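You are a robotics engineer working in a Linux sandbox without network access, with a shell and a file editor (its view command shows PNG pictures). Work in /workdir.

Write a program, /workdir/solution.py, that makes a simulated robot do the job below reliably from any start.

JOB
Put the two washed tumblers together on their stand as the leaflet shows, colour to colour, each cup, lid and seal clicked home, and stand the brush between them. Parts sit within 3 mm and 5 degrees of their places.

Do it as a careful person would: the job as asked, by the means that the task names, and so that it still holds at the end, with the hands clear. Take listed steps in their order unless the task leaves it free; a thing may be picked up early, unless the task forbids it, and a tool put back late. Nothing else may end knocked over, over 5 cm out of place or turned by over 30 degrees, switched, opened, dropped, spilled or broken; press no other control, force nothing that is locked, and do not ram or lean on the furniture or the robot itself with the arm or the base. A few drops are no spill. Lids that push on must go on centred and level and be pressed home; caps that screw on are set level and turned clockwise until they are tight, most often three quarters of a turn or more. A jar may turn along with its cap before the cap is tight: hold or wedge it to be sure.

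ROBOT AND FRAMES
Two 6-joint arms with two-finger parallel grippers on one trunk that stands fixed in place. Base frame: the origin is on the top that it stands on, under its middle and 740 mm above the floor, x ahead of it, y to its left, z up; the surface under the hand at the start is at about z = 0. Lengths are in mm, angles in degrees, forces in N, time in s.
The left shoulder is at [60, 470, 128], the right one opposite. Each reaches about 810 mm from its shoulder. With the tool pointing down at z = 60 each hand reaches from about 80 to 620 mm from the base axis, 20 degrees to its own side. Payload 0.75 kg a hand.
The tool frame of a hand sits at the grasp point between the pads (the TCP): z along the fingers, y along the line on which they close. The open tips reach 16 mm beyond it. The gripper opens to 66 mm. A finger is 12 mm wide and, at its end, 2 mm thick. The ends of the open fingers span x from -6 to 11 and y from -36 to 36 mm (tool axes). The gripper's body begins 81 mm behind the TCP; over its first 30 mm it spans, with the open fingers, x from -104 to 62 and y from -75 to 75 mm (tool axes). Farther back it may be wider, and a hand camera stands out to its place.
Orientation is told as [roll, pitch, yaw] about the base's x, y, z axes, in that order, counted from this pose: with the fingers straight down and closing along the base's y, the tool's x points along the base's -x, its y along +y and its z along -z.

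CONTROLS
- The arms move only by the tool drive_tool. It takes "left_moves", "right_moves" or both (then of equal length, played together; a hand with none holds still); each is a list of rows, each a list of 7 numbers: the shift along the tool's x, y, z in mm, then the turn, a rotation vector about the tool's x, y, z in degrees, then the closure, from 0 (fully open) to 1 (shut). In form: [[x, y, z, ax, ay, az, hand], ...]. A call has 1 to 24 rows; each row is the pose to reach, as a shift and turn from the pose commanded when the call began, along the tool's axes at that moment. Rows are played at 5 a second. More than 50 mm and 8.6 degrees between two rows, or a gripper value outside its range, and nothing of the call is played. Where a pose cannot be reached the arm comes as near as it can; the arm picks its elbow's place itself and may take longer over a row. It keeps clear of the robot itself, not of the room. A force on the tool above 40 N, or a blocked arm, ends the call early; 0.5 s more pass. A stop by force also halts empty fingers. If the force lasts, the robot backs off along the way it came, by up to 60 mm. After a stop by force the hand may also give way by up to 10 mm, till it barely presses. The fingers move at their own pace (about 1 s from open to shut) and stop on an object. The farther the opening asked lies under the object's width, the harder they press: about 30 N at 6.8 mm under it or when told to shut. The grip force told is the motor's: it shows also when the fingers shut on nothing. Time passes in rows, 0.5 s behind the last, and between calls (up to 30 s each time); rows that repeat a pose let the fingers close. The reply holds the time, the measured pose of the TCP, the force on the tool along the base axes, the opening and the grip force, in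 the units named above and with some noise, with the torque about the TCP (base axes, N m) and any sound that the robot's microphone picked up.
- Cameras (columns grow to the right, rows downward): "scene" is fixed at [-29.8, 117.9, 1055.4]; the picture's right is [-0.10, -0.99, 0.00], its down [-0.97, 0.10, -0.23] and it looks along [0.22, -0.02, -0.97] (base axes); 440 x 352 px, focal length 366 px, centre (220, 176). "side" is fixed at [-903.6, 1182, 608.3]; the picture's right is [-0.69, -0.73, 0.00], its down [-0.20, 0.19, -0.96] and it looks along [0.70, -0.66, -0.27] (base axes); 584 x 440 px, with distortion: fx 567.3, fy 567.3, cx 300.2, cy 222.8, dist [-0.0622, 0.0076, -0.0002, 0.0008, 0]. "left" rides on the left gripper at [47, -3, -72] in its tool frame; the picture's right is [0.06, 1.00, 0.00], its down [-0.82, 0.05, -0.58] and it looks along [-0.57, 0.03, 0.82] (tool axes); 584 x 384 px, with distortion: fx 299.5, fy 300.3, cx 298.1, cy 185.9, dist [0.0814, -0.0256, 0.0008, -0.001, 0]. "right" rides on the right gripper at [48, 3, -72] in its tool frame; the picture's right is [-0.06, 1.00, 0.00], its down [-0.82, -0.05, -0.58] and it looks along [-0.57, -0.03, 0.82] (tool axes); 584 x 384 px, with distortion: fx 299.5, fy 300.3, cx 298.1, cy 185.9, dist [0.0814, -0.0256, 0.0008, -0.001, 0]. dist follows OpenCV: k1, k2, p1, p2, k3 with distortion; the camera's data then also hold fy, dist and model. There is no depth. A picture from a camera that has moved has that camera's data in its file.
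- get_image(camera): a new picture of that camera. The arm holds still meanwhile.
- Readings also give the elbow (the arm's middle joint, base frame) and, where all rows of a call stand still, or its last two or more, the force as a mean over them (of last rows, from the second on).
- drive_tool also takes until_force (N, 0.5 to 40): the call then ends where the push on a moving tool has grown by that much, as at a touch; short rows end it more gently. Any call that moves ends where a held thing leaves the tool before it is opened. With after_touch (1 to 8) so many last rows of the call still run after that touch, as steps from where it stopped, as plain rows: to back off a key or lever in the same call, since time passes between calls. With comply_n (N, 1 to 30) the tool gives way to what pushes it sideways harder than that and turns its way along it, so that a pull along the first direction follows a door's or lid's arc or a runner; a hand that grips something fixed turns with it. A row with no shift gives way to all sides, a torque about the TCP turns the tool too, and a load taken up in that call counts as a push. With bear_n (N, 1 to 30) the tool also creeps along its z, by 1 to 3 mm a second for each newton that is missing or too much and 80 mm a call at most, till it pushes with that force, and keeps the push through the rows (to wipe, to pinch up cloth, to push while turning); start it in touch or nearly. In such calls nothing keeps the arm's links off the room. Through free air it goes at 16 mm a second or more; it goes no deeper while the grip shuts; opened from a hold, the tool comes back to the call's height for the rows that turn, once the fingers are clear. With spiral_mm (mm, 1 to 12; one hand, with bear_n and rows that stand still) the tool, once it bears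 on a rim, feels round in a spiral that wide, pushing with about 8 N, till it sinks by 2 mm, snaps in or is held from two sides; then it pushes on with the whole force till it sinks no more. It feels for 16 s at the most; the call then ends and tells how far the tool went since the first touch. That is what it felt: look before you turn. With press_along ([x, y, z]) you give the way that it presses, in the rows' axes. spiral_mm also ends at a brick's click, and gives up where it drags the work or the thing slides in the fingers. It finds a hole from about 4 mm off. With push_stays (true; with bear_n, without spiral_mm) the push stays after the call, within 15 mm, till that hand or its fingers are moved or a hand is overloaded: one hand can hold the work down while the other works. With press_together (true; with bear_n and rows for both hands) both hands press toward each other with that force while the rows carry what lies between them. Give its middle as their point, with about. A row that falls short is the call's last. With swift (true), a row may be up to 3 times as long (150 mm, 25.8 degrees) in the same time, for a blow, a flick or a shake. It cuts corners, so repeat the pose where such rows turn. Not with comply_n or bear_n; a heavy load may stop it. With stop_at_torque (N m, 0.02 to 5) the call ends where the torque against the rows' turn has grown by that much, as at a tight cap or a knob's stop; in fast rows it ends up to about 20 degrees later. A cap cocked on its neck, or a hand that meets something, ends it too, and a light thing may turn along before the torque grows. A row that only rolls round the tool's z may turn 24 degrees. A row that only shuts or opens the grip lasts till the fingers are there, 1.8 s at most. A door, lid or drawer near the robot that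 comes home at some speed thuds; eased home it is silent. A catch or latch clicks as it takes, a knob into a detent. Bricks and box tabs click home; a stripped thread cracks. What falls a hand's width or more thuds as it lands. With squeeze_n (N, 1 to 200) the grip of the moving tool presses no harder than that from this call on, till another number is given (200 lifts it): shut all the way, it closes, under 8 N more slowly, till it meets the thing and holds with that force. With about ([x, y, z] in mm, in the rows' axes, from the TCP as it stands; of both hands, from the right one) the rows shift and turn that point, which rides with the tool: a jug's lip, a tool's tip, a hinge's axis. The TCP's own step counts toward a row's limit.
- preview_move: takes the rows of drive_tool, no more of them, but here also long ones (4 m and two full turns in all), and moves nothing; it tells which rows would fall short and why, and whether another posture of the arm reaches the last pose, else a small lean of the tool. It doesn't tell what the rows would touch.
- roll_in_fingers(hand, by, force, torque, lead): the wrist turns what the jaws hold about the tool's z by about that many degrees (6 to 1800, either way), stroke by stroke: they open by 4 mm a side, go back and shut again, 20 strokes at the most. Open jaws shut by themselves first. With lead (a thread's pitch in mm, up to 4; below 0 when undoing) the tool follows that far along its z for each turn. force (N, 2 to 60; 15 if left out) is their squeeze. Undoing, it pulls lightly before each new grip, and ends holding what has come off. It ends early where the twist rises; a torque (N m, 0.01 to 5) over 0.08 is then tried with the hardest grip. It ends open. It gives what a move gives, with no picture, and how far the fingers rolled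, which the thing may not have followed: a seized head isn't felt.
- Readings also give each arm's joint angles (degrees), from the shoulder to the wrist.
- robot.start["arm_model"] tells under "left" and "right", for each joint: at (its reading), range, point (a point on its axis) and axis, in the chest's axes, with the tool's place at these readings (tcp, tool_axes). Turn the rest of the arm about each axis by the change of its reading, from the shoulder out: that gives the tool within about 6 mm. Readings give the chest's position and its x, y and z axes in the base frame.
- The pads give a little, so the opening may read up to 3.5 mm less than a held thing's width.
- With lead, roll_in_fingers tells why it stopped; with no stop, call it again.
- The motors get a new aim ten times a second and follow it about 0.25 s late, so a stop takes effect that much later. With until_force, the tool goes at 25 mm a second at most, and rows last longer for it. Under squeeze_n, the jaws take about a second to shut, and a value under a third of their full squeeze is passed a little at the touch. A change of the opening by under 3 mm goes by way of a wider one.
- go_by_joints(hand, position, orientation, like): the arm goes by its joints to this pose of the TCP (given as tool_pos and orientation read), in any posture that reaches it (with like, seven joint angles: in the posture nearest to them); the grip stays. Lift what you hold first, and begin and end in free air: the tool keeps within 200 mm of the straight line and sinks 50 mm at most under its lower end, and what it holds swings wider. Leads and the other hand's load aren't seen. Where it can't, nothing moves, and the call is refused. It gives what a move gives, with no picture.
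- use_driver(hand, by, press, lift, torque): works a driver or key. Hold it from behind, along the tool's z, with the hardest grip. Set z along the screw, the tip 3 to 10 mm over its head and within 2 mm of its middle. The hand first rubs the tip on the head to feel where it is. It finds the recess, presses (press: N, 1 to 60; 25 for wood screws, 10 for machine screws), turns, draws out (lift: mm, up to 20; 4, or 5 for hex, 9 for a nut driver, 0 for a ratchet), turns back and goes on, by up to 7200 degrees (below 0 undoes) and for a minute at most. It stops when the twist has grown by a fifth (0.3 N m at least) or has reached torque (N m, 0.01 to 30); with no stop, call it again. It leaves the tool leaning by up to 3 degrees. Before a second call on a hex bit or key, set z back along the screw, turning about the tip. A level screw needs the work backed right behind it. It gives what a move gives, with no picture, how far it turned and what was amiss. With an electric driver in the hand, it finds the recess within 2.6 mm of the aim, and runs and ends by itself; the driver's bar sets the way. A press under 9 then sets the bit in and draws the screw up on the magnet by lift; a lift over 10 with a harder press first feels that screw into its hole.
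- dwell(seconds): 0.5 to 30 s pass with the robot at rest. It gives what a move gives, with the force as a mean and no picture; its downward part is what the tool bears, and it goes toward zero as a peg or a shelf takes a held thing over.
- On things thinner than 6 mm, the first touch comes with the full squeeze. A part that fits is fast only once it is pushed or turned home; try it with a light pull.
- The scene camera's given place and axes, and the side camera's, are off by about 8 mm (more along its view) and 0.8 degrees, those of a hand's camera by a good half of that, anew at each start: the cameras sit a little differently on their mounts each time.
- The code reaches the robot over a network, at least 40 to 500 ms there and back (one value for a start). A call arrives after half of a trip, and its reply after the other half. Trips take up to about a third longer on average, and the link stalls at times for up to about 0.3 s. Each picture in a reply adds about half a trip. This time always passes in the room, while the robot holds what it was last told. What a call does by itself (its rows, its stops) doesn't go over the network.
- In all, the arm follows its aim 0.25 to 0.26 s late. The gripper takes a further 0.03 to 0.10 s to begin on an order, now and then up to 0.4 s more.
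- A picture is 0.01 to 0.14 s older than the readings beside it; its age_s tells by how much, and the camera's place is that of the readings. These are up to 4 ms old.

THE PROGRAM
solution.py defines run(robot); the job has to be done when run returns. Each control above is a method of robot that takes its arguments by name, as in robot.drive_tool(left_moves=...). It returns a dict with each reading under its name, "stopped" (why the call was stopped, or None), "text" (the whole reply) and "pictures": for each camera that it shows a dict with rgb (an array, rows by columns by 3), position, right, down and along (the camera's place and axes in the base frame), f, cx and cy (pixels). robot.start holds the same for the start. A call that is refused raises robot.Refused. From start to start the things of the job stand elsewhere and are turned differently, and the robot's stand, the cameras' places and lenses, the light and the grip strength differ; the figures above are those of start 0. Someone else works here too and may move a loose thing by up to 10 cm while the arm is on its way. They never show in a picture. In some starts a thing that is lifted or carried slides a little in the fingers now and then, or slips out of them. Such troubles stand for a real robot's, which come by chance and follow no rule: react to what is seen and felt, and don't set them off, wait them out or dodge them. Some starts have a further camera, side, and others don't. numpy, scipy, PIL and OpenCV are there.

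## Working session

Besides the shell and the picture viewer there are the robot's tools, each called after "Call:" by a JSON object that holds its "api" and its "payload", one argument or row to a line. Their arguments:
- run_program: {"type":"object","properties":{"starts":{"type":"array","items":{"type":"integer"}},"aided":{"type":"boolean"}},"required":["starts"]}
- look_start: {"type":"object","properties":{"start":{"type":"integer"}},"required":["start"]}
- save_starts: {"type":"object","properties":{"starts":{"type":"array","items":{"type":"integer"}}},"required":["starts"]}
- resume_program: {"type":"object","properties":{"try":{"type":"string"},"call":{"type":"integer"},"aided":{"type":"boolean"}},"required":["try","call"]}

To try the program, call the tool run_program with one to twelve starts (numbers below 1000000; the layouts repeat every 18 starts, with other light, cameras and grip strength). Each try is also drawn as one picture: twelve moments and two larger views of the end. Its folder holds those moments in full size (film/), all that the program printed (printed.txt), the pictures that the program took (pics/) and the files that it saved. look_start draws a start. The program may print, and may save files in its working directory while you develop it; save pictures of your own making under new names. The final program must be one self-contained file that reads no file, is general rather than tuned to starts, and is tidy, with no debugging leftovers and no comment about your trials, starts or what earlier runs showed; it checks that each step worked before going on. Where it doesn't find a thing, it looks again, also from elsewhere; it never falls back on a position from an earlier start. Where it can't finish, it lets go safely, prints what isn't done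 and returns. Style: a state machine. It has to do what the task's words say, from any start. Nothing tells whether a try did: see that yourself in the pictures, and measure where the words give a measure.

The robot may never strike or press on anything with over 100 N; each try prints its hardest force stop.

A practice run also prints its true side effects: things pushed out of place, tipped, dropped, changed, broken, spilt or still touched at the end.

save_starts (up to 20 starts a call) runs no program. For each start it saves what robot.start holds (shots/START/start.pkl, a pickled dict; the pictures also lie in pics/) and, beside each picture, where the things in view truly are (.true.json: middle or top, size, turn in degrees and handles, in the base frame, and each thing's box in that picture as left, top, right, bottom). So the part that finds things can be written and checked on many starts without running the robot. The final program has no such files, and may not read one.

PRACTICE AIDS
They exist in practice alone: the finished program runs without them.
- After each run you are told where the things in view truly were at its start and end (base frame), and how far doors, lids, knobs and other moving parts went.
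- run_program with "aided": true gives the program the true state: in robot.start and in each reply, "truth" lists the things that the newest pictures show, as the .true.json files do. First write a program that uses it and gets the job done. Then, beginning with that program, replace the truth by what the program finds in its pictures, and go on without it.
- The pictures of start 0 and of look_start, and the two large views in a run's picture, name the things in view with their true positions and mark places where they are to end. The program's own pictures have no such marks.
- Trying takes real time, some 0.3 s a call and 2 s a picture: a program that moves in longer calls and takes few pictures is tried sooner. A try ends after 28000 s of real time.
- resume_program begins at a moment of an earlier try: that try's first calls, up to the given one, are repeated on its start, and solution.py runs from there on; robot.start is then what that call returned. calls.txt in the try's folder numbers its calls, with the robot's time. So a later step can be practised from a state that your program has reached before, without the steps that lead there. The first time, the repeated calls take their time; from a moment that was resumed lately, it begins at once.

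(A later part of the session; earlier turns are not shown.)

```bash
cd /workdir && cat src/h_job.py
```

```text
# ----------------------------------------------------------------- the job

# Poses to look at the table from: degrees toward the middle, mm from the shoulder, lean.
SURVEY = ((0, 230, -15), (28, 230, -15), (52, 280, -8), (72, 260, -12))
SWEEP = [(swing, *stance) for swing in (-25, 0, 20, 40, 60, 80, 100) for stance in ((215, -20), (350, -2))]
TRIES = 12


def lookout(arm, swing, distance, lean):
    heading = swing * -np.sign(SHOULDER[arm.side][1])
    return pose(SHOULDER[arm.side] * [1, 1, 0] + turn(2, heading) @ [distance, 0, 250], leaning(heading, lean))


class Job:
    """The state machine. Each state does one step and returns the next state; any trouble leads to recover."""

    def __init__(self, robot):
        self.link = Link(robot)
        self.scene = Scene(self.link)
        self.planner = Planner(self.scene)
        self.parts = list(self.scene.parts.values())        # in the leaflet's order
        self.home = set()           # parts that sit in their place, clicked if they click
        self.doubted = set()        # parts that had clicked and may have popped out again
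        self.tries = dict.fromkeys(self.parts, 0)
        self.silent = dict.fromkeys(self.parts, 0)          # presses in a row that brought no click
        self.inspections = self.setbacks = 0
        self.part, (self.watcher, self.arm) = self.parts[0], self.scene.arms.values()
        self.plan = self.hover = self.facing = self.origin = None

    def run(self):
        state = self.survey
        while state:
            try:
                state = state()
            except (Trouble, np.linalg.LinAlgError) as trouble:
                print(f'{state.__name__} ({self.part.name}): {trouble}')
                state = self.recover

    # -- getting about

    def travel(self, arm, frame):
        goal, other = arm.solve(frame), self.scene.other(arm)
        if goal is None:
            raise Trouble(f'the {arm.side} hand cannot reach its goal')
        legs = self.planner.route(arm, goal)
        if legs is None:
            self.park(other)
            legs = self.planner.route(arm, goal, thorough=True)
        if legs is None:
            raise Trouble(f'no clear way for the {arm.side} hand')
        arm.move(*legs)

    def park(self, arm):
        goal = arm.solve(lookout(arm, *SURVEY[0]))
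        legs = np.abs(goal - arm.q).max() > 3 and self.planner.route(arm, goal, thorough=True)
        if legs:
            arm.move(*legs)

    def make_room(self, *frames):
        """Parks the watching hand if it is near where the working hand is going."""
        room = Room(self.scene, self.scene.things, (self.watcher, self.watcher.q))
        bodies = [self.arm.body(q) for q in map(self.arm.solve, frames) if q is not None]
        if any((room.from_arm(points) - berth).min() < 28 for points, berth in bodies):
            self.park(self.watcher)

    def post(self, arm, target, watched, busy=(), across=UP):
        """Brings the arm's camera to where it sees the watched things."""
        legs = self.planner.watch_post(arm, target, watched, busy, across)
        if legs:
            arm.move(*legs)
        if arm.closure:
            arm.set_fingers(Arm.OPEN)

    def look_both(self):
        return {**self.scene.look(self.watcher), **self.scene.look(self.arm)}

    def shows(self, part):
        """Whether the part is where it is taken to be; each hand in turn goes to look."""
        for arm in sorted(self.scene.arms.values(), key=lambda arm: arm is self.arm):
            self.post(arm, part.middle(), [(part, part.frame())])
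            if part in self.scene.look(arm):
                return True
        return False

    # -- the part in hand

    @property
    def handling(self):
        return HANDLING[self.part.kind]

    def pick_frame(self):
        return self.planner.pick_frame(self.part, self.plan.pick_heading, self.plan.lean, self.plan.end_over)

    def destination(self):
        """Where the part is to go, and how deep it enters there."""
        if self.plan.spot is not None:
            return self.plan.spot, 0.
        return self.planner.seat(self.part), self.handling.entry

    def place_frame(self, height):
        """The fingers' frame that holds the part at a height over its destination."""
        seat, axis = self.destination()[0], self.facing @ self.part.local[:3, 2]
        righting = unit(np.cross(axis, seat[:3, 2])) * angle_between(axis, seat[:3, 2])
        rotation = step_pose(np.r_[0, 0, 0, righting])[:3, :3] @ self.facing
        return pose(seat[:3, 3] + UP * height, rotation) @ pose(-self.part.local[:3, 3])

    def way_down(self):
        """The fingers' frames over the destination, in it and at its mouth."""
        entry = self.destination()[1]
        return [self.place_frame(height) for height in (entry + HOVER - 4, 0, entry + 5)]

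    def watch(self, across):
        """Posts the other hand's camera where it sees the part go in."""
        seat, entry = self.destination()
        watched = [(self.part, raised(seat, entry + 5))]
        if self.plan.spot is None:
            watched.append((self.planner.support(self.part), self.planner.support(self.part).frame()))
        busy = [q for q in map(self.arm.solve, self.way_down()) if q is not None]
        self.post(self.watcher, seat[:3, 3] + UP * entry, watched, busy, across)

    def sight(self):
        return self.destination()[0][:3, 3] - self.watcher.camera.frame()[:3, 3]

    def lean(self):
        """The lean at which the fingers now hold the part upright."""
        return np.degrees(np.arctan2(-self.part.local[0, 2], -self.part.local[2, 2]))

    def measure(self):
        """Measures the part in the fingers and its destination with both cameras."""
        expected = self.destination()[0]
        if self.part not in self.look_both() or not self.holding():
            raise Trouble('it does not show in the fingers')
        if self.scene.stand.lost() or np.linalg.norm((self.destination()[0] - expected)[:3, 3]) > 12:
            raise Trouble('the stand is not where it was')
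        if abs(self.lean() - self.plan.lean) > 8:
            raise Trouble('it has swung in the fingers')

    def height(self):
        return self.arm.frame()[2] @ self.part.local[:, 3] - self.destination()[0][2, 3]

    def holding(self):
        return -5 < self.arm.width - self.handling.width < 2.5

    def off_seat(self, part):
        """How far the part's foot, or its middle, is beside its place."""
        point = part.shape.middle * (part.parent is None)
        return np.hypot(*(apply(part.frame(), point) - self.planner.seat(part)[:3, 3])[:2])

    def has_entered(self):
        """Whether a rod's foot is in its hole: one that meets the rim swings aside with hardly any force."""
        self.part.loosen(self.part.spread((.3, .1, .3, .3, 1.5, .3)))
        seen = self.part in self.scene.look(self.watcher)
        if not seen:
            self.watch(self.sight())
            seen = self.part in self.scene.look(self.watcher)
        return seen and self.off_seat(self.part) < 5

    def lodge(self, part):
        """Takes the part to sit in its seat, within the play that it has there."""
        play = .1 if part in self.home and HANDLING[part.kind].press else HANDLING[part.kind].play
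        tilt = 1 if part.kind in RODS else .1
        part.put(self.planner.support(part), self.planner.seat(part), (play, play, play / 2, tilt, tilt, 0))
        part.fast = part.kind not in RODS

    def jostle(self):
        """A hand has been at work on the stand, which may have shifted, as may the parts in their seats."""
        self.scene.stand.loosen(self.scene.stand.spread((.7, .7, 0, 0, 0, .4)))
        for part in self.parts:
            if self.planner.seated(part) and part.colour == self.part.colour:
                self.lodge(part)

    def listen(self):
        """Books what was heard. A pop does not tell which joint came apart; the lowest is the weakest."""
        while self.link.sounds:
            joints = [part for part in self.parts if HANDLING[part.kind].press and self.part.colour in (part.colour, '')]
            if self.link.sounds.pop(0) == 'pop':
                self.doubt(joints)
                continue
            for part in sorted(joints, key=lambda part: part is not self.part):
                if part not in self.home and self.off_seat(part) < 8:
                    self.home.add(part)
                    self.doubted.discard(part)
                    self.silent[part] = 0
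                    break

    def doubt(self, parts):
        """Marks the first of these parts that is home to be pressed once more."""
        for part in parts:
            if part in self.home and HANDLING[part.kind].press and self.silent[part] < 2:
                self.home.remove(part)
                self.doubted.add(part)
                return

    def bear(self, limit):
        """Bears down harder step by step, till a click, till the part gives way or up to the limit."""
        arm = self.arm
        rest, top = arm.aim, arm.frame()[2, 3]
        for force in np.arange(3, limit + 1, 3):
            self.listen()
            if self.part in self.home or arm.frame()[2, 3] < top - 2.5:
                break
            arm.push(rest, force)
        self.listen()

    # -- states

    def survey(self):
        scene = self.scene
        shots = [scene.shoot(arm, self.link.robot.start['pictures'][side]) for side, arm in scene.arms.items()]
        scene.find_leaflet(shots)
        for arm in scene.arms.values():
            for stance in SURVEY[::-1]:
                with contextlib.suppress(Trouble):
                    self.travel(arm, lookout(arm, *stance))
                    shots.append(scene.shoot(arm))
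        scene.survey(shots)
        return self.choose

    def choose(self):
        """Takes up the first part that is not home and has something to go into."""
        self.listen()
        for part in self.parts:
            support = self.planner.support(part)
            ready = support is self.scene.stand or self.planner.seated(support)
            if part not in self.home and self.tries[part] < TRIES and ready:
                self.part, self.setbacks = part, 0
                self.tries[part] += 1
                if part.lost() or self.scene.stand.lost():
                    return self.search
                return self.check if self.planner.seated(part) and not self.handling.press else self.prepare
        return self.inspect

    def search(self):
        """Looks for the stand or the part: in its seat, round the place where it was last, and all over the table."""
        wanted = self.scene.stand if self.scene.stand.lost() else self.part
        views = [(arm, lookout(arm, *stance)) for arm in self.scene.arms.values() for stance in SWEEP]
        if wanted.known:
            last = wanted.frame()
            views.sort(key=lambda view: np.linalg.norm(apply(view[1], (-100, 0, 240)) - wanted.middle()))
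            if wanted is self.part and self.off_seat(wanted) < 40:
                self.lodge(wanted)
                if self.shows(wanted):
                    return self.check
                self.scene.lose(wanted, last)
        for arm, frame in views:
            with contextlib.suppress(Trouble):
                self.travel(arm, frame)
                if arm.closure:
                    arm.set_fingers(Arm.OPEN)
                self.scene.look(arm)
            if not wanted.lost():
                return self.choose
        self.tries[self.part] += 3
        raise Trouble(f'the {wanted.name} is nowhere to be seen')

    def prepare(self):
        part = self.part
        self.plan = self.planner.regrip(part, self.arm) if self.planner.seated(part) else self.planner.plan(part)
        if self.plan is None:
            part.missed = True
            raise Trouble('no hand can take it to its place')
        self.arm, self.watcher = self.plan.arm, self.scene.other(self.plan.arm)
        self.hover = raised(self.pick_frame(), self.planner.pick_rise(part))
        self.make_room(self.pick_frame(), self.hover)
        return self.approach

    def approach(self):
        """Hovers over the part and makes sure that it is still there."""
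        arm, part, expected = self.arm, self.part, self.part.middle()
        if abs(arm.width - self.handling.opening) > 2:
            arm.set_fingers(self.handling.opening)
        self.travel(arm, self.hover)
        if part not in self.scene.look(arm) and not self.planner.seated(part):
            part.missed = True
            raise Trouble('it is not where it was')
        return self.grasp if np.linalg.norm(part.middle() - expected) < 12 else self.choose

    def grasp(self):
        arm, part, goal = self.arm, self.part, self.pick_frame()
        arm.settle(raised(goal, self.planner.pick_rise(part) - HOVER + 6), PAD, 1.)
        arm.settle(goal, PAD, 1.5)
        arm.set_fingers(0)
        if not self.holding():
            arm.set_fingers(self.handling.opening)
            part.missed = True
            raise Trouble('the fingers did not close on it')
        return self.tighten if self.planner.seated(part) else self.lift

    def tighten(self):
        """Presses a part home that sits in its seat but has not clicked, or may have popped out."""
        arm, part = self.arm, self.part
        self.bear(self.handling.press)
        arm.relax()
        arm.set_fingers(self.handling.opening)
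        arm.glide(raised(self.pick_frame(), self.planner.pick_rise(part)), ease=6)
        self.listen()
        if part in self.doubted:
            self.silent[part] += 1
            self.doubted.remove(part)
            self.home.add(part)
            self.doubt(sorted((p for p in self.parts if p.colour == part.colour or p.kind == 'cup'),
                              key=lambda p: (self.silent[p], p.colour != part.colour)))
        self.jostle()
        return self.choose

    def lift(self):
        arm, part, frame = self.arm, self.part, self.part.frame()
        if self.plan.end_over:
            frame = frame @ pose(UP * part.shape.height, turn(1, 180))
        self.origin = frame, arm.frame()[:3, :3]
        off_centre = (inverse(arm.frame()) @ frame @ [0, 0, self.handling.tips, 1])[1]
        arm.flange.moved_to(arm.q)
        part.put(arm.fingers, pose(-off_centre * arm.frame()[:3, 1]) @ frame, (1.5, .5, 1.5, 1, 1.5, 1), arm.frame() @ pose(PAD))
        arm.held, self.hover = part, raised(arm.frame(), HOVER + 12)
        arm.glide(self.hover, ease=6)
        return self.carry

    def carry(self):
        """Brings the part over its destination. A rod may swing between the pads, so it is watched along their line."""
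        arm, part, (seat, entry) = self.arm, self.part, self.destination()
        self.plan.lean = self.lean()
        if seat is self.origin[0]:
            self.facing = self.origin[1]
        else:
            heading = self.planner.best_place(Room(self.scene), arm, part, self.plan.lean, seat, entry)[1]
            if heading is None:
                raise Trouble('the hand has no room at its place')
            self.facing = leaning(heading, self.plan.lean)
        frames = self.way_down()
        self.make_room(*frames)
        self.travel(arm, frames[0])
        self.hover = frames[0]
        if self.setbacks % 3 == 2:
            self.watch(self.sight())
        else:
            self.watch(np.cross(self.facing[:, 1], UP) if part.kind in RODS else UP)
        return self.aim

    def aim(self):
        """Brings the part just over its destination, measuring both on the way."""
        part, entry = self.part, self.destination()[1]
        part.loosen(part.spread((1.5, .3, 1.5, .5, 2.5, .5)))
        self.measure()
        self.arm.glide(self.place_frame(entry + 10))
        if part.kind in RODS:
            self.watch(self.sight())
        self.measure()
        self.arm.settle(self.place_frame(entry + 4), part.local[:3, 3], .7)
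        return self.insert

    def insert(self):
        """Lowers the part until it clicks or rests on something."""
        arm, part, (seat, entry) = self.arm, self.part, self.destination()
        press = self.handling.press * (self.plan.spot is None)
        deep_enough = min(entry - 3, 6) if entry else np.inf
        moving, entered = True, False
        while moving and part not in self.home and self.height() > -5:
            before = self.height()
            if not 12 < before < entry - 7:
                arm.creep(part.local[:3, 3], seat[:3, 3] + UP * (before - 4.5))
            elif entered or part.kind not in RODS or (entered := self.has_entered()):
                arm.glide(self.place_frame(max(before - 40, 7)), pace=12, learn=False)
            else:
                raise Trouble('it has slid past its hole')
            self.listen()
            if before - self.height() < 1.5:
                self.bear(press if press and self.height() < deep_enough else 6)
                moving = before - self.height() > 2.5
        if part not in self.home and self.height() > deep_enough:
            raise Trouble('it does not go in')
        return self.release

    def release(self):
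        arm, part, seat = self.arm, self.part, self.destination()[0]
        self.hover = raised(arm.frame(), HOVER + (part.shape.height - self.handling.tips if upright(seat) else 30))
        arm.held = None
        if self.plan.spot is None:
            self.lodge(part)
            self.jostle()
        else:
            part.put(None, seat, self.scene.room_to_be(part, 3, 2))
        arm.relax()
        arm.set_fingers(self.handling.opening)
        arm.glide(self.hover, ease=6)
        return self.check

    def check(self):
        """Sees that the part is where it was let go. One that does not click is home once it is seen in its seat."""
        part = self.part
        self.listen()
        seen = part in self.look_both() or part in self.home or self.shows(part)
        if not seen:
            self.scene.lose(part, part.frame())
            raise Trouble('it does not show where it was let go')
        if self.planner.seated(part) and part.kind == 'brush' and self.off_seat(part) > 8:
            part.put(None, part.frame(), self.scene.room_to_be(part, 3, 2))
            raise Trouble('it stands beside its tube')
        if self.planner.seated(part) and not self.handling.press:
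            self.home.add(part)
        return self.choose

    def recover(self):
        """After a trouble: tries again with the part in hand, puts it back, or starts anew."""
        arm, part = self.arm, self.part
        if arm.held and not self.holding():
            self.scene.lose(part, part.frame())
            self.home.discard(part)
            arm.held, self.setbacks = None, 0
        self.setbacks += 1
        if not arm.held:
            return self.withdraw if self.setbacks < 3 else self.choose
        if self.setbacks > 7:
            return self.let_go
        if self.setbacks > 4:
            self.plan.spot = self.origin[0]
        return self.withdraw

    def withdraw(self):
        """Goes straight up from where the hand was at work."""
        arm = self.arm
        if arm.closure == 1 and not arm.held:
            arm.set_fingers(self.handling.opening)
        if self.hover is not None:
            off = (self.hover - arm.frame())[:3, 3]
            if off[2] > 3 and np.hypot(*off[:2]) < 30:
                arm.glide(raised(arm.frame(), off[2]), ease=6)
        return self.carry if arm.held else self.choose

    def let_go(self):
        """The last resort: lowers the part onto what is below it, and opens the fingers there."""
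        arm, part = self.arm, self.part
        arm.held, self.hover, self.setbacks = None, arm.frame(), 0
        top = np.inf
        while arm.frame()[2, 3] < top - 4 and arm.straight(raised(arm.frame(), -12)):
            top = arm.frame()[2, 3]
            arm.glide(raised(arm.frame(), -12), learn=False)
        arm.relax()
        self.scene.lose(part, part.frame())
        arm.set_fingers(Arm.OPEN)
        return self.withdraw

    def inspect(self):
        """Looks at the finished work from both sides, and goes back to what is amiss."""
        self.inspections += 1
        if self.inspections > 3 or not self.home:
            return self.finish
        seen = set()
        for arm in self.scene.arms.values():
            self.post(arm, self.scene.stand.middle() + UP * 70, [(part, part.frame()) for part in self.home])
            seen |= set(self.scene.look(arm))
        amiss = {part for part in self.home - seen if part.missed and not self.shows(part)}
        for part in amiss:
            if not any(other.rests_on(part) for other in self.home - amiss):
                self.home.remove(part)
                self.scene.lose(part, part.frame())
        return self.choose if amiss or self.link.sounds else self.finish

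    def finish(self):
        undone = [part.name for part in self.parts if part not in self.home]
        print('Not done: ' + ', '.join(undone) if undone else 'All parts are in their places.')
        for arm in self.scene.arms.values():
            with contextlib.suppress(Trouble):
                self.park(arm)


def run(robot):
    Job(robot).run()
```

```bash
cd /workdir && cat src/f_scene.py
```

```text
# ------------------------------------------------------------------- scene

RODS = ('straw', 'brush')
ROD_HEIGHT = 15.                    # about how high a rod lies, on its rest or beside it
SURE, FOUND, KEPT = .78, .66, .5    # scores that leave no doubt, and that a new and a tracked thing must reach


def clusters(points, radius, most):
    """Middles of the densest groups of table points."""
    middles = []
    while len(points) > 5 and len(middles) < most:
        near = np.linalg.norm(points[:, None] - points, axis=2) < radius
        group = near[near.sum(1).argmax()]
        middles.append(points[group].mean(0))
        points = points[np.linalg.norm(points - middles[-1], axis=1) > radius]
    return middles


def streaks(points, most):
    """Both ends of the longest thin streaks among table points."""
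    found = []
    while len(points) > 15 and len(found) < most:
        angles = np.radians(np.arange(0, 180, 2))
        across = points[:, :2] @ [-np.sin(angles), np.cos(angles)]
        gap = np.abs(across[::len(points) // 40 + 1, None] - across)
        near = (gap < 5) & (np.linalg.norm(points[::len(points) // 40 + 1, None] - points, axis=2) < 180)[..., None]
        merit = near.sum(1) - ((gap > 8) & (gap < 16)).sum(1)
        seed, angle = np.unravel_index(merit.argmax(), merit.shape)
        line = np.flatnonzero(near[seed, :, angle])
        along = points[line, :2] @ [np.cos(angles[angle]), np.sin(angles[angle])]
        run = max(np.split(line[np.argsort(along)], np.flatnonzero(np.diff(np.sort(along)) > 25) + 1), key=len)
        streak, points = points[run], np.delete(points, run, 0)
        direction = np.linalg.svd(streak - streak.mean(0), full_matrices=False)[2][0]
        ends = np.percentile((streak - streak.mean(0)) @ direction, [1, 99])
        if np.ptp(ends) > 45:
            found.append(streak.mean(0) + ends[:, None] * direction)
    return found


class Leaflet:
    """The leaflet stands facing the robot like a tent; it is lighter than what lies before and beside it."""
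    BACK, HALF, HEIGHT = 96., 210., 265.
    PLACES = np.mgrid[280:680:6, -280:281:12, :1].reshape(3, -1).T
    YAWS = range(-12, 13, 3)

    def __init__(self):
        self.merit, self.frame = np.zeros((len(self.YAWS), len(self.PLACES))), None

    def weigh(self, picture, view):
        foot = [[(4, y, 12), (-12, y, 0)] for y in range(-195, 196, 30)]
        sides = [[(z * self.BACK / self.HEIGHT, side * (self.HALF - inset), z) for inset in (10, -14)]
                 for side in (1, -1) for z in (25, 60, 95)]
        maps = np.array([np.log(cv2.GaussianBlur(picture.light, (0, 0), 1)), view.mask == 0])
        for merit, yaw in zip(self.merit, self.YAWS):
            pairs = np.array(foot + sides) @ turn(2, yaw).T + self.PLACES[:, None, None]
            pixels = picture.lens.project(apply(inverse(view.camera), pairs))
            light, shown = (picture.lens.lookup(maps, layer, pixels) for layer in (0, 1))
            merit += (np.clip(light[..., 0] - light[..., 1] - .1, -.3, .3) * shown.min(2)).sum(1)
        if self.merit.max() > 1.5:
            yaw, place = np.nonzero(self.merit > .95 * self.merit.max())
            self.frame = pose(self.PLACES[place].mean(0), turn(2, np.array(self.YAWS)[yaw].mean()))

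    def face(self):
        corners = np.array([(-12, self.HALF + 12, 0), (self.BACK, self.HALF + 12, self.HEIGHT)])
        return apply(self.frame, np.vstack([corners, corners * [1, -1, 1]]))

    def distance(self, points):
        x, y, z = apply(inverse(self.frame), points).T
        before = (z * self.BACK - x * self.HEIGHT) / np.hypot(self.BACK, self.HEIGHT)
        return np.max([before - 5, np.abs(y) - self.HALF - 12, z - self.HEIGHT], 0)


@dataclass
class Shot:
    """A hand's picture, both arms' readings at that moment, and the things confirmed in it so far."""
    arm: Arm
    data: dict
    readings: dict
    seen: set


class Scene:
    """Finds the things in the hands' pictures and keeps track of them."""

    def __init__(self, link):
        self.link, self.belief = link, Belief()
        self.arms = link.arms = {side: Arm(link, side, self.belief) for side in SHOULDER}
        self.stand = Thing(self.belief, 'stand', '', stand_shape())
        self.leaflet = Leaflet()
        self.parts = {(kind, colour): Thing(self.belief, kind, colour, part_shape(kind, colour))
                      for kind in ('boot', 'cup', 'lid', 'seal', 'straw', 'brush')
                      for colour in (('',) if kind == 'brush' else COLOURS)}
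        self.things = [self.stand, *self.parts.values()]

    def present(self):
        return [thing for thing in self.things if not thing.lost()]

    def other(self, arm):
        return self.arms['left' if arm.side == 'right' else 'right']

    def view(self, arm, frame=None, other_frame=None, without=None):
        """The view of the arm's camera as of the last shot studied, or with the hands at the given frames."""
        other = self.other(arm)
        if frame is None:
            frame, other_frame = arm.frame(arm.flange.q), other.frame(other.flange.q)
        return View(arm.lens, arm.camera_at(frame), arm.blocks(frame)[:4] + other.blocks(other_frame),
                    [thing for thing in self.present() if thing is not without])

    def shoot(self, arm, data=None):
        data = data or self.link.call('get_image', camera=arm.side)['pictures'][arm.side]
        other = self.other(arm)
        return Shot(arm, data, {arm: arm.sharpened(camera_pose(data) @ inverse(arm.mount)), other: other.q}, set())

    def recall(self, shot):
        for arm, q in shot.readings.items():
            arm.flange.moved_to(q)
        return Picture(shot.data)

    def look(self, arm):
        """Takes a picture and updates all from it. Returns the fits of the things that it confirms."""
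        return self.study(self.shoot(arm), self.things)

    def study(self, shot, wanted, least=KEPT):
        """Tracks the known things that the shot has not yet confirmed, and searches it for the wanted ones."""
        arm, picture = shot.arm, self.recall(shot)
        if arm.width > arm.OPEN - .3 and arm.fingers not in shot.seen:
            self.calibrate(arm, picture)
        eye, fits = arm.camera.frame()[:3, 3], {}
        for thing in sorted((t for t in self.things if t.known and t not in shot.seen),
                            key=lambda t: (t is not self.stand, np.linalg.norm(t.middle() - eye))):
            fits[thing] = self.track(arm, picture, thing, least)
        for group in ([self.stand], self.parts.values()):
            fits.update(self.discover(arm, picture, [t for t in group if t in wanted and t.lost()], least))
        fits = {thing: fit for thing, fit in fits.items() if fit}
        shot.seen.update([arm.fingers], fits)
        return fits

    def find_leaflet(self, shots):
        self.leaflet = Leaflet()
        for shot in shots:
            self.leaflet.weigh(self.recall(shot), self.view(shot.arm))

    def survey(self, shots):
        """Studies shots of a scene at rest, the surest things first, since these settle the arms' errors."""
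        for wanted, least in (([self.stand], SURE), (self.things, SURE), (self.things, KEPT)):
            self.find_leaflet(shots)
            for shot in shots:
                self.study(shot, wanted, least)
        for thing in self.things:
            thing.missed &= sum(thing in shot.seen for shot in shots) < 2

    def fit(self, arm, picture, view, thing, frame, extra=0.):
        jacobian = self.jacobian(arm, thing, frame)
        return Fit(picture, view, thing, frame, jacobian @ self.belief.cov @ jacobian.T + extra)

    @staticmethod
    def jacobian(arm, thing, frame):
        """How the thing steps before the camera with each of the estimated errors."""
        return adjoint(inverse(frame)) @ (thing.jacobian() - arm.camera.jacobian())

    def accept(self, arm, fit):
        self.belief.update(self.jacobian(arm, fit.thing, fit.frame), fit)

    def calibrate(self, arm, picture):
        """The open fingers tell where the camera sits on the hand."""
        view = View(arm.lens, arm.camera.frame(), [], [])
        fit = self.fit(arm, picture, view, arm.fingers, arm.fingers.frame()).solve()
        if fit.score > KEPT:
            self.accept(arm, fit)

    def track(self, arm, picture, thing, least):
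        view = self.view(arm)
        fit = self.fit(arm, picture, view, thing, thing.frame())
        size = fit.scale * min(thing.shape.radius, 30)
        if not fit.usable or fit.shown < .2 or size < 2.2:
            return None
        fit = fit.solve()
        if fit.score < .7 and not thing.fast:
            shaken = thing.spread(self.freedom(thing))
            second = max((self.fit(arm, picture, view, thing, frame, shaken).solve() for frame in self.swings(thing)),
                         key=lambda fit: fit.score * (fit.shown > .35))
            if second.score > max(fit.score + .15, FOUND) and second.shown > .35:
                if np.linalg.norm(second.pixels(second.points) - fit.pixels(second.points), axis=1).mean() > 1.8:
                    thing.loosen(shaken)
                    thing.local = thing.local @ inverse(thing.frame()) @ second.frame
                    fit = second
                else:
                    fit.score = second.score
        if KEPT < fit.score < SURE and self.mistaken(arm, picture, fit):
            thing.known = False
        elif fit.score > least:
            self.accept(arm, fit)
            thing.missed = False
            return fit
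        elif fit.shown > .5 and fit.scale > .75 and (fit.score < .3 or fit.paint < .4):
            thing.missed = True
        return None

    def mistaken(self, arm, picture, fit):
        """Whether what was taken for a part on the table looks more like another part of its colour."""
        thing = fit.thing
        if not thing.loose() or thing.kind in RODS or fit.shown < .5:
            return False
        view, at = self.view(arm, without=thing), apply(fit.result(), thing.shape.middle)
        rivals = [part for part in self.parts.values() if part.colour == thing.colour and part.kind not in (thing.kind, *RODS)]
        fits = (self.guess(arm, picture, view, rival, self.resting(rival, at, 0, 0), .6).solve() for rival in rivals)
        return any(other.score > fit.score + .12 and other.shown > .5 for other in fits)

    @staticmethod
    def room_to_be(thing, shift, twist):
        """Deviations of a thing on the table. A rod may lie on its rest, beside it or half on it."""
        return np.array([shift, shift, 6, 2, 2, twist] if thing.kind in RODS else [shift, shift, .3, .1, .1, twist])

    def lose(self, thing, frame):
        """The thing is gone from where it was last; it is to be sought on the table below."""
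        thing.put(None, self.resting(thing, apply(frame, thing.shape.middle), 0, RESTS[thing.kind][0]),
                  self.room_to_be(thing, 10, 5))
        thing.missed = True

    def freedom(self, thing):
        """How far a thing may have shifted unnoticed."""
        if thing.parent is None:
            return self.room_to_be(thing, 8, 5)
        return (4, 1, 4, 3, 8, 3) if thing.held() else (4, 4, 1.5, 2, 2, 0)

    @staticmethod
    def swings(thing):
        """Poses to seek a thing from: one in the fingers may have swung between the pads."""
        return [thing.frame() @ thing.pivot @ pose(rotation=turn(1, angle)) @ inverse(thing.pivot)
                for angle in ((0, -14, 14, -28, 28) if thing.held() else (0,))]

    def discover(self, arm, picture, wanted, least):
        """Searches the picture for things whose place is not known."""
        if not wanted:
            return {}
        view = self.view(arm)
        explained = view.mask.copy()
        for thing, frame in view.placed:
            for piece in thing.shape.pieces:
                arm.lens.cover(explained, apply(inverse(view.camera) @ frame, piece.hull), 3)
        if self.leaflet.frame is not None:
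            arm.lens.cover(explained, apply(inverse(view.camera), self.leaflet.face()), 3)
        candidates = []
        for thing in wanted:
            fits = []
            for frame in self.guesses(picture, view, thing, explained):
                fit = self.guess(arm, picture, view, thing, frame, 1.)
                if fit.usable and fit.shown > .3:
                    fits.append((fit.search(.3), fit))
            for _, fit in sorted(fits, key=lambda x: -x[0])[:3]:
                candidates.append(max(fit.refine(), self.guess(arm, picture, view, thing, fit.result(), .3).solve(),
                                      key=lambda f: f.score))
        found = {}
        for fit in sorted(candidates, key=lambda f: -f.score):
            thing, frame = fit.thing, fit.result()
            if thing not in found and fit.score > max(least, FOUND) and self.complete(fit) and self.room_for(thing, frame):
                thing.put(None, self.levelled(thing, frame, view.camera[:3, 3]), self.room_to_be(thing, 25, 8))
                found[thing] = self.track(arm, picture, thing, KEPT)
                thing.missed = not found[thing]
        return found

    def guess(self, arm, picture, view, thing, frame, freedom):
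        """A fit that starts from a rough place on the table."""
        carry = adjoint(inverse(frame))
        camera = carry @ arm.camera.jacobian()
        free = carry @ adjoint(pose(apply(frame, thing.shape.middle))) * self.room_to_be(thing, 12, 6) * freedom
        return Fit(picture, view, thing, frame, camera @ self.belief.cov @ camera.T + free @ free.T)

    def complete(self, fit):
        """Whether enough of a new thing shows to tell what and where it is: its paints, and of a rod an end."""
        if fit.thing is self.stand:
            return fit.shown > .5 and fit.paints_seen == 3
        if fit.thing.kind in RODS:
            return fit.shown > .4 and max(fit.ends(), default=0) > .5
        return fit.shown > .6 and fit.paints_seen == 1

    def room_for(self, thing, frame):
        middle = apply(frame, thing.shape.middle)
        if thing is self.stand:
            return True
        if not self.stand.lost() and (np.abs(apply(inverse(self.stand.frame()), middle)[:2]) < BOARD).all():
            return False
        return all(np.linalg.norm((other.middle() - middle)[:2]) > 20 for other in self.present() if other is not thing)

    @staticmethod
    def resting(thing, at, yaw, tilt):
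        """The pose of a thing that rests on the table with its middle over a point."""
        rotation = turn(2, yaw) @ turn(1, tilt)
        height = ROD_HEIGHT if thing.kind in RODS else -((thing.shape.hull - thing.shape.middle) @ rotation[2]).min()
        return pose(np.r_[at[:2], thing.shape.middle[2] if tilt == 0 else height] - rotation @ thing.shape.middle, rotation)

    def levelled(self, thing, frame, eye):
        """The resting pose that looks most like this one from the eye."""
        tilt = min(RESTS[thing.kind], key=lambda tilt: abs(tilt - angle_between(frame[:3, 2], UP)))
        yaw = bearing(frame[:3, 2 if tilt % 180 else 0])
        sight = apply(frame, thing.shape.middle) - eye
        height = apply(self.resting(thing, eye, yaw, tilt), thing.shape.middle)[2]
        return self.resting(thing, eye + sight * (height - eye[2]) / sight[2], yaw, tilt)

    def guesses(self, picture, view, thing, explained):
        def painted(paint, height):
            rows, columns = np.nonzero((picture.paints[PAINTS.index(paint)] > .6) & (explained == 0))
            if len(rows) < 20:
                return np.zeros((0, 3))
            rays = picture.lens.rays(np.c_[columns, rows][::len(rows) // 3000 + 1]) @ view.camera[:3, :3].T
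            rays = rays[unit(rays)[:, 2] < -.3]
            points = view.camera[:3, 3] + rays * (height - view.camera[2, 3]) / rays[:, 2:]
            points = points[(np.abs(points[:, :2] - [330, 0]) < [400, 720]).all(1)]
            return points[::len(points) // 600 + 1]

        if thing.kind == 'stand':
            return [pose(at - turn(2, yaw) @ RING_AT[colour] - 8 * UP, turn(2, yaw)) for colour in COLOURS
                    for at in clusters(painted(colour[0], BOARD_TOP + 8), 55, 4) for yaw in range(0, 360, 15)
                    if self.wood_beside(picture, view, at, turn(2, yaw) @ RING_AT[colour])]
        if thing.kind in RODS:
            paint, beyond = thing.colour[:1] or 'l', thing.shape.pieces[0].height - thing.shape.middle[2]
            return [self.resting(thing, b - unit(b - a) * beyond, bearing(b - a), 90)
                    for ends in streaks(painted(paint, ROD_HEIGHT), 4) for a, b in (ends, ends[::-1])]
        return [self.resting(thing, at, yaw, tilt) for tilt in (RESTS[thing.kind] if thing.known else (0,))
                for at in clusters(painted(thing.colour[0], thing.shape.radius if tilt % 180 else thing.shape.middle[2]),
                                   1.3 * thing.shape.reach, 5)
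                for yaw in range(0, 360, 24 if tilt % 180 else 360)]

    @staticmethod
    def wood_beside(picture, view, ring, offset):
        points = ring - (offset * np.array([[0], [.8], [1], [1.2], [2]]) * [1, 1, 0])
        pixels = picture.lens.project(apply(inverse(view.camera), points))
        return picture.lens.lookup(picture.paints, PAINTS.index('w'), pixels).mean() > .5
```

```bash
cd /workdir && cat src/g_plan.py && cat dev/mock.py
```

```text
# ---------------------------------------------------------------- planning

@dataclass
class Handling:
    """How a kind of part is taken and where it goes."""
    support: str        # the kind that it goes into
    seat: float         # its height on that support
    entry: float        # how deep it goes in
    tips: float         # height of the fingertips on the part
    width: float        # its width there
    opening: float
    play: float         # how far it may sit off its place
    press: float = 0.   # force that makes it click, if it clicks


HANDLING = {
    'boot': Handling('stand', 0., 12.4, 17., 59., 66., .55),
    'cup': Handling('boot', 4.3, 25.7, 84., 58., 66., .6, 21.),
    'lid': Handling('cup', 96.35, 8.65, 12., 59., 66., .9, 27.),
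    'seal': Handling('lid', 14.05, 7.85, 11.5, 27., 46., .6, 18.),
    'straw': Handling('seal', -106.4, 125.4, 150., 8., 28., 1.),
    'brush': Handling('stand', 0., 45.8, 152., 8., 28., 1.),
}
HOVER = 22.                         # gap over a part or a seat at which the hand looks once more
FIXED = [(0, 0, 45, 1000)] + [(*at[:2], 85, 170) for at in SHOULDER.values()]       # mast and arm bases
WALLS = np.array([690., 615.])      # how far the room is free ahead and to the sides


def grip_frame(part, heading, lean):
    """The fingers' frame in the part's own frame."""
    drop = 4.8 * np.cos(np.radians(lean)) + 5 * abs(np.sin(np.radians(lean)))
    return pose(UP * (HANDLING[part.kind].tips + drop), leaning(heading, lean)) @ pose(-PAD)


def upright(frame):
    return frame[2, 2] > .8


def awkwardness(q):
    return np.inf if q is None else 40 / (joint_margin(q) + 2) + abs(q[3]) / 40 + abs(q[5]) / 60


@dataclass
class Plan:
    cost: float
    arm: Arm
    lean: float
    pick_heading: float
    end_over: bool          # a straw is taken by its other end
    spot: np.ndarray = None     # the part's pose on the table, if it is to be set down there first


class Room:
    """The things as upright cylinders, for keeping a hand and its load clear of them."""

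    def __init__(self, scene, without=(), other=None):
        rows = list(FIXED)
        for thing in scene.things:
            if not thing.known or thing in without or thing.held():
                continue
            frame, shape = thing.frame(), thing.shape
            if thing.kind == 'stand':
                rows += [(*apply(frame, (x, 0, 0))[:2], 48, BOARD_TOP + 12.4) for x in (-56, 0, 56)]
                rows.append((*apply(frame, TUBE_AT)[:2], 10.2, shape.height))
            elif frame[2, 2] > .98:
                rows.append((*thing.middle()[:2], shape.radius + 2 * (thing.parent is None), frame[2, 3] + shape.height))
            else:
                axis = apply(frame, np.outer(np.linspace(0, shape.height, int(shape.height / 20) + 2), UP))
                rows += [(x, y, max(shape.radius, 15), z + shape.radius) for x, y, z in axis]
        self.cylinders, self.leaflet = np.array(rows, float), scene.leaflet
        self.capsules = [] if other is None else self.arm_capsules(*other)

    @staticmethod
    def arm_capsules(arm, q):
        frame, elbow = arm.frame(q), elbow_at(arm.side, q)
        wrist = apply(frame, (0, 0, -200))
        hand = [((0, 0, -200), (0, 0, -20), 50), ((0, -50, -85), (0, 50, -85), 45), ((40, 0, -90), (-80, 0, -105), 42)]
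        return [(SHOULDER[arm.side], elbow, 55), (elbow, wrist, 55)] + [(*apply(frame, (a, b)), r) for a, b, r in hand]

    def distance(self, points):
        middle = points.mean(0)
        reach = np.linalg.norm(points - middle, axis=1).max() + 50
        x, y, radius, top = self.cylinders[np.hypot(*(self.cylinders[:, :2] - middle[:2]).T) - self.cylinders[:, 2] < reach].T
        beside, above = np.hypot(points[:, :1] - x, points[:, 1:2] - y) - radius, points[:, 2:] - top
        gaps = np.where((beside > 0) & (above > 0), np.hypot(beside, above), np.maximum(beside, above))
        gaps = [gaps.min(1, initial=200), points[:, 2], (WALLS - np.abs(points[:, :2])).min(1)]
        if self.leaflet.frame is not None:
            gaps.append(self.leaflet.distance(points))
        return np.min(gaps + [self.from_arm(points)], 0)

    def from_arm(self, points):
        gaps = np.full(len(points), 200.)
        for a, b, radius in self.capsules:
            along = np.clip((points - a) @ (b - a) / ((b - a) @ (b - a)), 0, 1)
            gaps = np.minimum(gaps, np.linalg.norm(points - a - along[:, None] * (b - a), axis=1) - radius - 15)
        return gaps

    def gaps(self, arm, q, width, load=None):
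        """Spare room of the arm at readings q: of the fingertips and load, and of all the rest."""
        points, berth = arm.body(q, width, load)
        spare = self.distance(points) - berth
        return spare[berth < 2].min(), spare[berth >= 2].min()


class Planner:
    def __init__(self, scene):
        self.scene = scene

    def support(self, part):
        kind = HANDLING[part.kind].support
        return self.scene.stand if kind == 'stand' else self.scene.parts[kind, part.colour]

    def seat(self, part):
        """Where the part belongs."""
        at = {'boot': RING_AT.get(part.colour), 'brush': TUBE_AT}.get(part.kind, UP * HANDLING[part.kind].seat)
        frame = self.support(part).frame()
        if part.kind == 'straw':
            return pose(apply(frame, UP * 10) + at - UP * 10)
        return pose(apply(frame, at))

    def seated(self, part):
        return part.known and part.parent is self.support(part)

    def pick_frame(self, part, heading, lean, end_over):
        """The fingers' frame on the part. The heading of a lying part counts from straight down."""
        frame = self.seat(part) if self.seated(part) else part.frame()
        axis = frame[:3, 2] * (-1 if end_over else 1)
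        rotation = turn(2, bearing(axis)) @ turn(1, angle_between(axis, UP)) @ turn(2, -bearing(axis) * upright(frame))
        hand = pose(apply(frame, part.shape.middle), rotation) @ pose(-part.shape.middle) @ grip_frame(part, heading, lean)
        return raised(hand, max(0, 1.5 - apply(hand, hand_blocks(0)[0][:4])[:, 2].min()))

    @staticmethod
    def cheapest(room, arm, options, rise, width):
        """Of (key, hand frame) options, the handiest that has room there and on the way up: its cost and key."""
        ranked = []
        for key, frame in options:
            low = arm.solve(raised(frame, -3))
            high = None if low is None else arm.solve(raised(frame, rise))
            if high is not None:
                ranked.append(((awkwardness(low) + awkwardness(high)) / 2, key, frame, high))
        best = np.inf, None
        for cost, key, frame, high in sorted(ranked, key=lambda option: option[0]):
            if cost >= best[0]:
                break
            tips, body = room.gaps(arm, arm.solve(frame), width)
            if tips > -1 and body > 0 and min(room.gaps(arm, high, width)) > 3:
                best = min(best, (cost + 30 / (min(body, 25) + 3) - 1, key))
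        return best

    def best_pick(self, room, arm, part, lean):
        if upright(part.frame()):
            keys = [(heading, False) for heading in range(-180, 180, 15)]
        else:
            keys = [(0 if lean > 0 else 180, end_over) for end_over in {False, part.kind == 'straw'}]
        options = [(key, self.pick_frame(part, key[0], lean, key[1])) for key in keys]
        return self.cheapest(room, arm, options, self.pick_rise(part), HANDLING[part.kind].opening)

    def stack(self, part):
        """The part and what sits on it, but for a straw that stands out of it."""
        return [thing for thing in self.scene.things if thing is part or thing.rests_on(part) and thing.kind not in RODS]

    def pick_rise(self, part):
        """How far the hand rises from its grip to be clear of the part."""
        if not upright(part.frame()):
            return HOVER + 8 + part.shape.radius
        top = max(thing.frame()[2, 3] + thing.shape.height for thing in self.stack(part))
        return HOVER + top - part.frame()[2, 3] - HANDLING[part.kind].tips

    def best_place(self, room, arm, part, lean, seat, entry):
        options = [(heading, seat @ grip_frame(part, heading, lean)) for heading in range(-180, 180, 15)]
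        return self.cheapest(room, arm, options, entry + HOVER, HANDLING[part.kind].opening)

    @staticmethod
    def leans(part, standing):
        """The leans to hold a part at, with their costs."""
        if standing and part.kind not in RODS:
            return [(lean, (lean / 18) ** 2) for lean in (-20, -10, 0, 10, 20, 28, 35, 42)]
        return [(lean, (lean < 0) + abs(abs(lean) - 55) / 25) for lean in (-90, -70, -55, -40, 40, 55, 70, 80, 90, 100)]

    def picks(self, room, part):
        """The ways to take the part, as plans that do not yet bring it anywhere."""
        found = [(cost, arm, lean, self.best_pick(room, arm, part, lean)) for arm in self.scene.arms.values()
                 for lean, cost in self.leans(part, upright(part.frame()))]
        return [Plan(cost + pick[0], arm, lean, *pick[1]) for cost, arm, lean, pick in found if pick[1] is not None]

    def regrip(self, part, handy):
        """The best way to take hold of a part in its seat, preferably with the arm that is at hand."""
        plans = self.picks(Room(self.scene, self.stack(part)), part)
        return min(plans, key=lambda plan: plan.cost - 4 * (plan.arm is handy), default=None)

    def plan(self, part):
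        """The best way to get the part to its seat: at once, or by way of a spot where it is taken anew."""
        room = Room(self.scene, [part])
        place = functools.cache(lambda arm, lean: self.best_place(room, arm, part, lean, self.seat(part),
                                                                  HANDLING[part.kind].entry))
        picks = self.picks(room, part)
        plans = [replace(pick, cost=pick.cost + place(pick.arm, pick.lean)[0]) for pick in picks]
        if min((plan.cost for plan in plans), default=np.inf) > 18 and part.kind not in RODS:
            for taker in self.scene.arms.values():
                onward, lean = min((cost + place(taker, lean)[0], lean) for lean, cost in self.leans(part, True))
                givers = [pick for pick in picks if pick.arm is not taker or not upright(part.frame())]
                if np.isfinite(onward) and givers:
                    plans += self.relays(room, part, sorted(givers, key=lambda pick: pick.cost)[:4], taker, lean, onward)
        return min((plan for plan in plans if np.isfinite(plan.cost)), key=lambda plan: plan.cost, default=None)

    def relays(self, room, part, picks, taker, lean, onward):
        """Plans that set the part down on a free spot from which the taker can fetch it."""
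        spots = np.mgrid[140:501:20, -560:561:20, :1].reshape(3, -1).T
        bare = Room(self.scene, [part])
        bare.cylinders[:, 3] = 1000
        free = np.minimum(bare.distance(spots + UP * 200) - part.shape.radius, 30)
        strain = np.max([np.abs(np.linalg.norm(spots - SHOULDER[arm.side], axis=1) - 400) for arm in (picks[0].arm, taker)], 0)
        plans = []
        for spot in [pose(spots[i]) for i in np.argsort(strain - 4 * free) if free[i] > 15][:14]:
            taken = self.best_place(room, taker, part, lean, spot, 15)[0]
            for pick in picks if np.isfinite(taken) and len(plans) < 8 else ():
                given = self.best_place(room, pick.arm, part, pick.lean, spot, 15)[0]
                if np.isfinite(given):
                    plans.append(replace(pick, cost=4 + pick.cost + onward + (given + taken) / 2, spot=spot))
        return plans

    def watch_post(self, arm, target, watched, busy, across):
        """The route to where the arm best sees the (thing, frame) pairs, clear of the other's busy poses.

        A picture tells little of depth, so the sight is to run across the direction in which the place is unsure.
        """
        def sight_cost(eye):
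            return np.linalg.norm(eye - target) / 100 + 4 * (unit((eye - target)[:2]) @ unit(across[:2])) ** 2

        scene, other = self.scene, self.scene.other(arm)
        rooms = [Room(scene, other=(other, q)) for q in (other.q, *busy)]
        ranked = [(sight_cost(arm.camera.frame()[:3, 3]) - .5, arm.q)]
        for swing in (0, -20, 20, -40, 40, -60, 60):
            heading = bearing(target - SHOULDER[arm.side]) + swing
            for distance in (230, 290, 360, 440):
                for slope, aside in ((20, 30), (32, 28), (45, 20), (60, 17)):
                    eye = target - turn(2, heading) @ turn(1, slope) @ [distance, 0, 0]
                    q = arm.solve(pose(eye, leaning(heading, 90 - slope - aside)) @ pose(-arm.camera.local[:3, 3]))
                    if q is not None:
                        ranked.append((sight_cost(eye) + awkwardness(q) / 10 + abs(slope - 32) / 60, q))
        best = np.inf, None
        for cost, q in sorted(ranked, key=lambda option: option[0]):
            if cost >= best[0]:
                break
            if min(min(room.gaps(arm, q, arm.width)) for room in rooms) > 30:
                view = scene.view(arm, arm.frame(q), other.frame(busy[-1] if busy else None))
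                cost += 5 * (1 - np.mean([view.edges(thing, frame)[3] for thing, frame in watched]))
                legs = None if cost >= best[0] else [] if q is arm.q else self.route(arm, q)
                if legs is not None:
                    best = cost, legs
        return best[1]

    def route(self, arm, goal, thorough=False):
        """Legs of joint readings that take the arm and its load clear of everything to the goal, or None."""
        room = Room(self.scene, other=(self.scene.other(arm), self.scene.other(arm).q))
        load = None
        if arm.held:
            shape = arm.held.shape
            axis = np.outer(np.linspace(0, shape.height, 14), UP)
            load = apply(arm.held.local, np.vstack([shape.hull, axis]))
        loose = [thing.shape.height for thing in self.scene.things if thing.parent is None and thing.kind not in RODS]
        floor = 0 if arm.held else max(loose) + 20

        def spare(q):
            return np.array([min(room.gaps(arm, q, arm.width, load)), arm.frame(q)[2, 3] - 16])

        ends = [(arm.frame(q)[:3, 3], spare(q)) for q in (arm.q, goal)]
        if ends[1][1][0] < 0:
            return None

        def free(q):
            at = arm.frame(q)[:3, 3]
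            near_ends = [had - 4 + np.hypot(*(at - end)[:2]) * np.array([.25, .8]) for end, had in ends]
            return (spare(q) >= np.min([[22, floor]] + near_ends, 0)).all()

        def exits(q):
            frame = arm.frame(q)
            inward = unit((SHOULDER[arm.side] - frame[:3, 3]) * [1, 1, 0])
            return [arm.solve(pose(UP * up + inward * back) @ frame)
                    for up, back in ((35, 0), (70, 0), (70, 40), (110, 0), (110, 80), (160, 0), (160, 120), (230, 160))]

        stops, random = [arm.q, goal], np.random.default_rng(0)
        detours = [arm.q + (goal - arm.q) * share + random.normal(size=6) * [20, 15, 20, 20, 25, 20] - [0, 10, 0, 0, 0, 0]
                   for share in random.uniform(-.3, 1.3, 60).clip(0, 1)]
        for more in (exits(arm.q) + exits(goal), detours)[:2 if thorough else 1]:
            stops += [q for q in more if joint_margin(q) > 0 and free(q)]
            way = shortest_way(np.array(stops), free)
            if way:
                return [[q] for q in way]
        return None


def shortest_way(stops, free):
    """The joint readings to go by from the first stop to the second, with all between them free, or None."""
    length = np.abs((stops[:, None] - stops) * [8, 8, 6, 3, 3, 2]).max(2)
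    cost, checked = length + 60, np.zeros(length.shape, bool)
    while True:
        before, way = dijkstra(cost, indices=0, return_predecessors=True)[1], [1]
        while way[-1] > 0:
            way.append(before[way[-1]])
        if way[-1] < 0:
            return None
        for a, b in zip(way, way[1:]):
            shares = sorted(np.linspace(0, 1, int(length[a, b] / 18) + 3)[1:-1], key=lambda share: abs(share - .5))
            if not checked[a, b] and not all(free(stops[a] + (stops[b] - stops[a]) * share) for share in shares):
                cost[a, b] = cost[b, a] = 0
                break
            checked[a, b] = checked[b, a] = True
        else:
            return list(stops[way[-2::-1]])
"""kinematic mock robot with perfect perception: tests planning on the 18 layouts"""
exec(open('/workdir/dev/load.py').read())
class Refused(Exception): pass
class Mock:
    Refused=Refused
    def __init__(s,start):
        s.start=start; s.cmd={h:forward(h,np.delete(start[h+'_joint angles'],2)) for h in SHOULDER}; s.w={h:66. for h in SHOULDER}; s.t=0; s.snd=''; s.calls=0; s.pics=0
    def reply(s):
        o=dict(stopped=None,text='',clock=s.t,heard=s.snd); s.snd=''; s.calls+=1
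        for h,T in s.cmd.items():
            j=getattr(s,'job',None)
            if j and j.arm and j.arm.side==h and j.arm.held and s.state in('insert','release'):
                z=(T@j.part.local)[2,3]-j.destination()[0][2,3]
                if z<0:
                    T=raised(T,-z)
                    if j.handling.press and j.plan.spot is None and s.state=='insert': o['heard']='snap, pop' if j.part.kind=='lid' else 'snap'
            if j and s.state=='tighten' and j.part not in j.home: o['heard']='snap'
            q=backward(h,T); assert q is not None,'unreachable'
            o.update({h+'_tool_pos':T[:3,3].tolist(),h+'_orientation':Rotation.from_matrix(T[:3,:3]@FINGERS_DOWN).as_euler('xyz',degrees=True).tolist(),h+'_joint angles':np.insert(q,2,0).tolist(),h+'_grip_width':s.w[h],h+'_contact_force':[0,0,0]})
        return o
    def drive_tool(s,left_moves=None,right_moves=None,**k):
        for h,rows in(('left',left_moves),('right',right_moves)):
            if rows:
                P=[np.eye(4)]+[step_pose(np.array(r[:6])) for r in rows]
                for a,b in zip(P,P[1:]):
                    d=pose_step(inverse(a)@b); assert np.linalg.norm(d[:3])<=50 and np.linalg.norm(d[3:])<=8.6,d
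                s.cmd[h]=s.cmd[h]@P[-1]; s.w[h]=66*(1-rows[-1][6]); s.t+=.2*len(rows)+.7
                if rows[-1][6]==1: s.w[h]=s.job.handling.width-1
        return s.reply()
    def go_by_joints(s,hand,position,orientation,like=None):
        s.cmd[hand]=pose(position,Rotation.from_euler('xyz',orientation,degrees=True).as_matrix()@FINGERS_DOWN); s.t+=1; return s.reply()
def setup(i,jit=0):
    s=pickle.load(open(f'/workdir/shots/{i}/start.pkl','rb')); T={t['name']:t for t in json.load(open(f'/workdir/shots/{i}/pics/000_right.true.json'))['things']}
    m=Mock(s); job=m.job=Job(m); sc=job.scene
    for t in sc.things:
        d=T[TRUTH[t.name]]; c=np.array(d['centre'])
        if t.kind in RODS: R=turn(2,d['yaw']+90)@turn(1,90); f=pose(c-R@t.shape.middle,R)
        else: f=pose(c*[1,1,0],turn(2,d['yaw']))
        t.put(None,f,[0]*6)
    d=T['leaflet']; R=turn(2,d['yaw']+90); sc.leaflet.frame=pose(np.array(d['centre'])*[1,1,0]-R@[96,0,0],R)
    def look(arm,data=None,surveying=False):
        m.pics+=1; arm.flange.moved_to(arm.q); return {t:True for t in sc.present()}
    sc.look=look; m.state=''
    for name in 'choose insert release check tighten withdraw'.split():
        def w(f=getattr(job,name),name=name):
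            m.state=name; return f()
        setattr(job,name,w)
    return m,job
if __name__=='__main__':
    Arm.lag=lambda s,q:np.zeros((2,6)); Arm.GIVE=Arm.GIVE*0
    for i in map(int,sys.argv[1:]):
        m,job=setup(i); t0=time.time(); out=[]; old=job.planner.plan; ow=job.planner.watch_post
        def plan(part):
            p=old(part); out.append(f'{part.colour[:1]}{part.kind[:2]}:{p.arm.side[0].upper()}{p.lean}({p.cost:.0f})'+('>' if p.spot is not None else '')); return p
        og=job.planner.regrip
        def regrip(part,h):
            p=og(part,h); out.append(f'[{p.arm.side[0].upper()}{p.lean}]'); return p
        job.planner.regrip=regrip
        def wp(*a):
            q=ow(*a)
            if q is None: out.append('NOPOST')
            return q
        job.planner.plan=plan; job.planner.watch_post=wp; job.run(); print(i,' '.join(out),f'| sim {m.t:.0f}s calls {m.calls} pics {m.pics} cpu {time.time()-t0:.0f}',flush=True)
```

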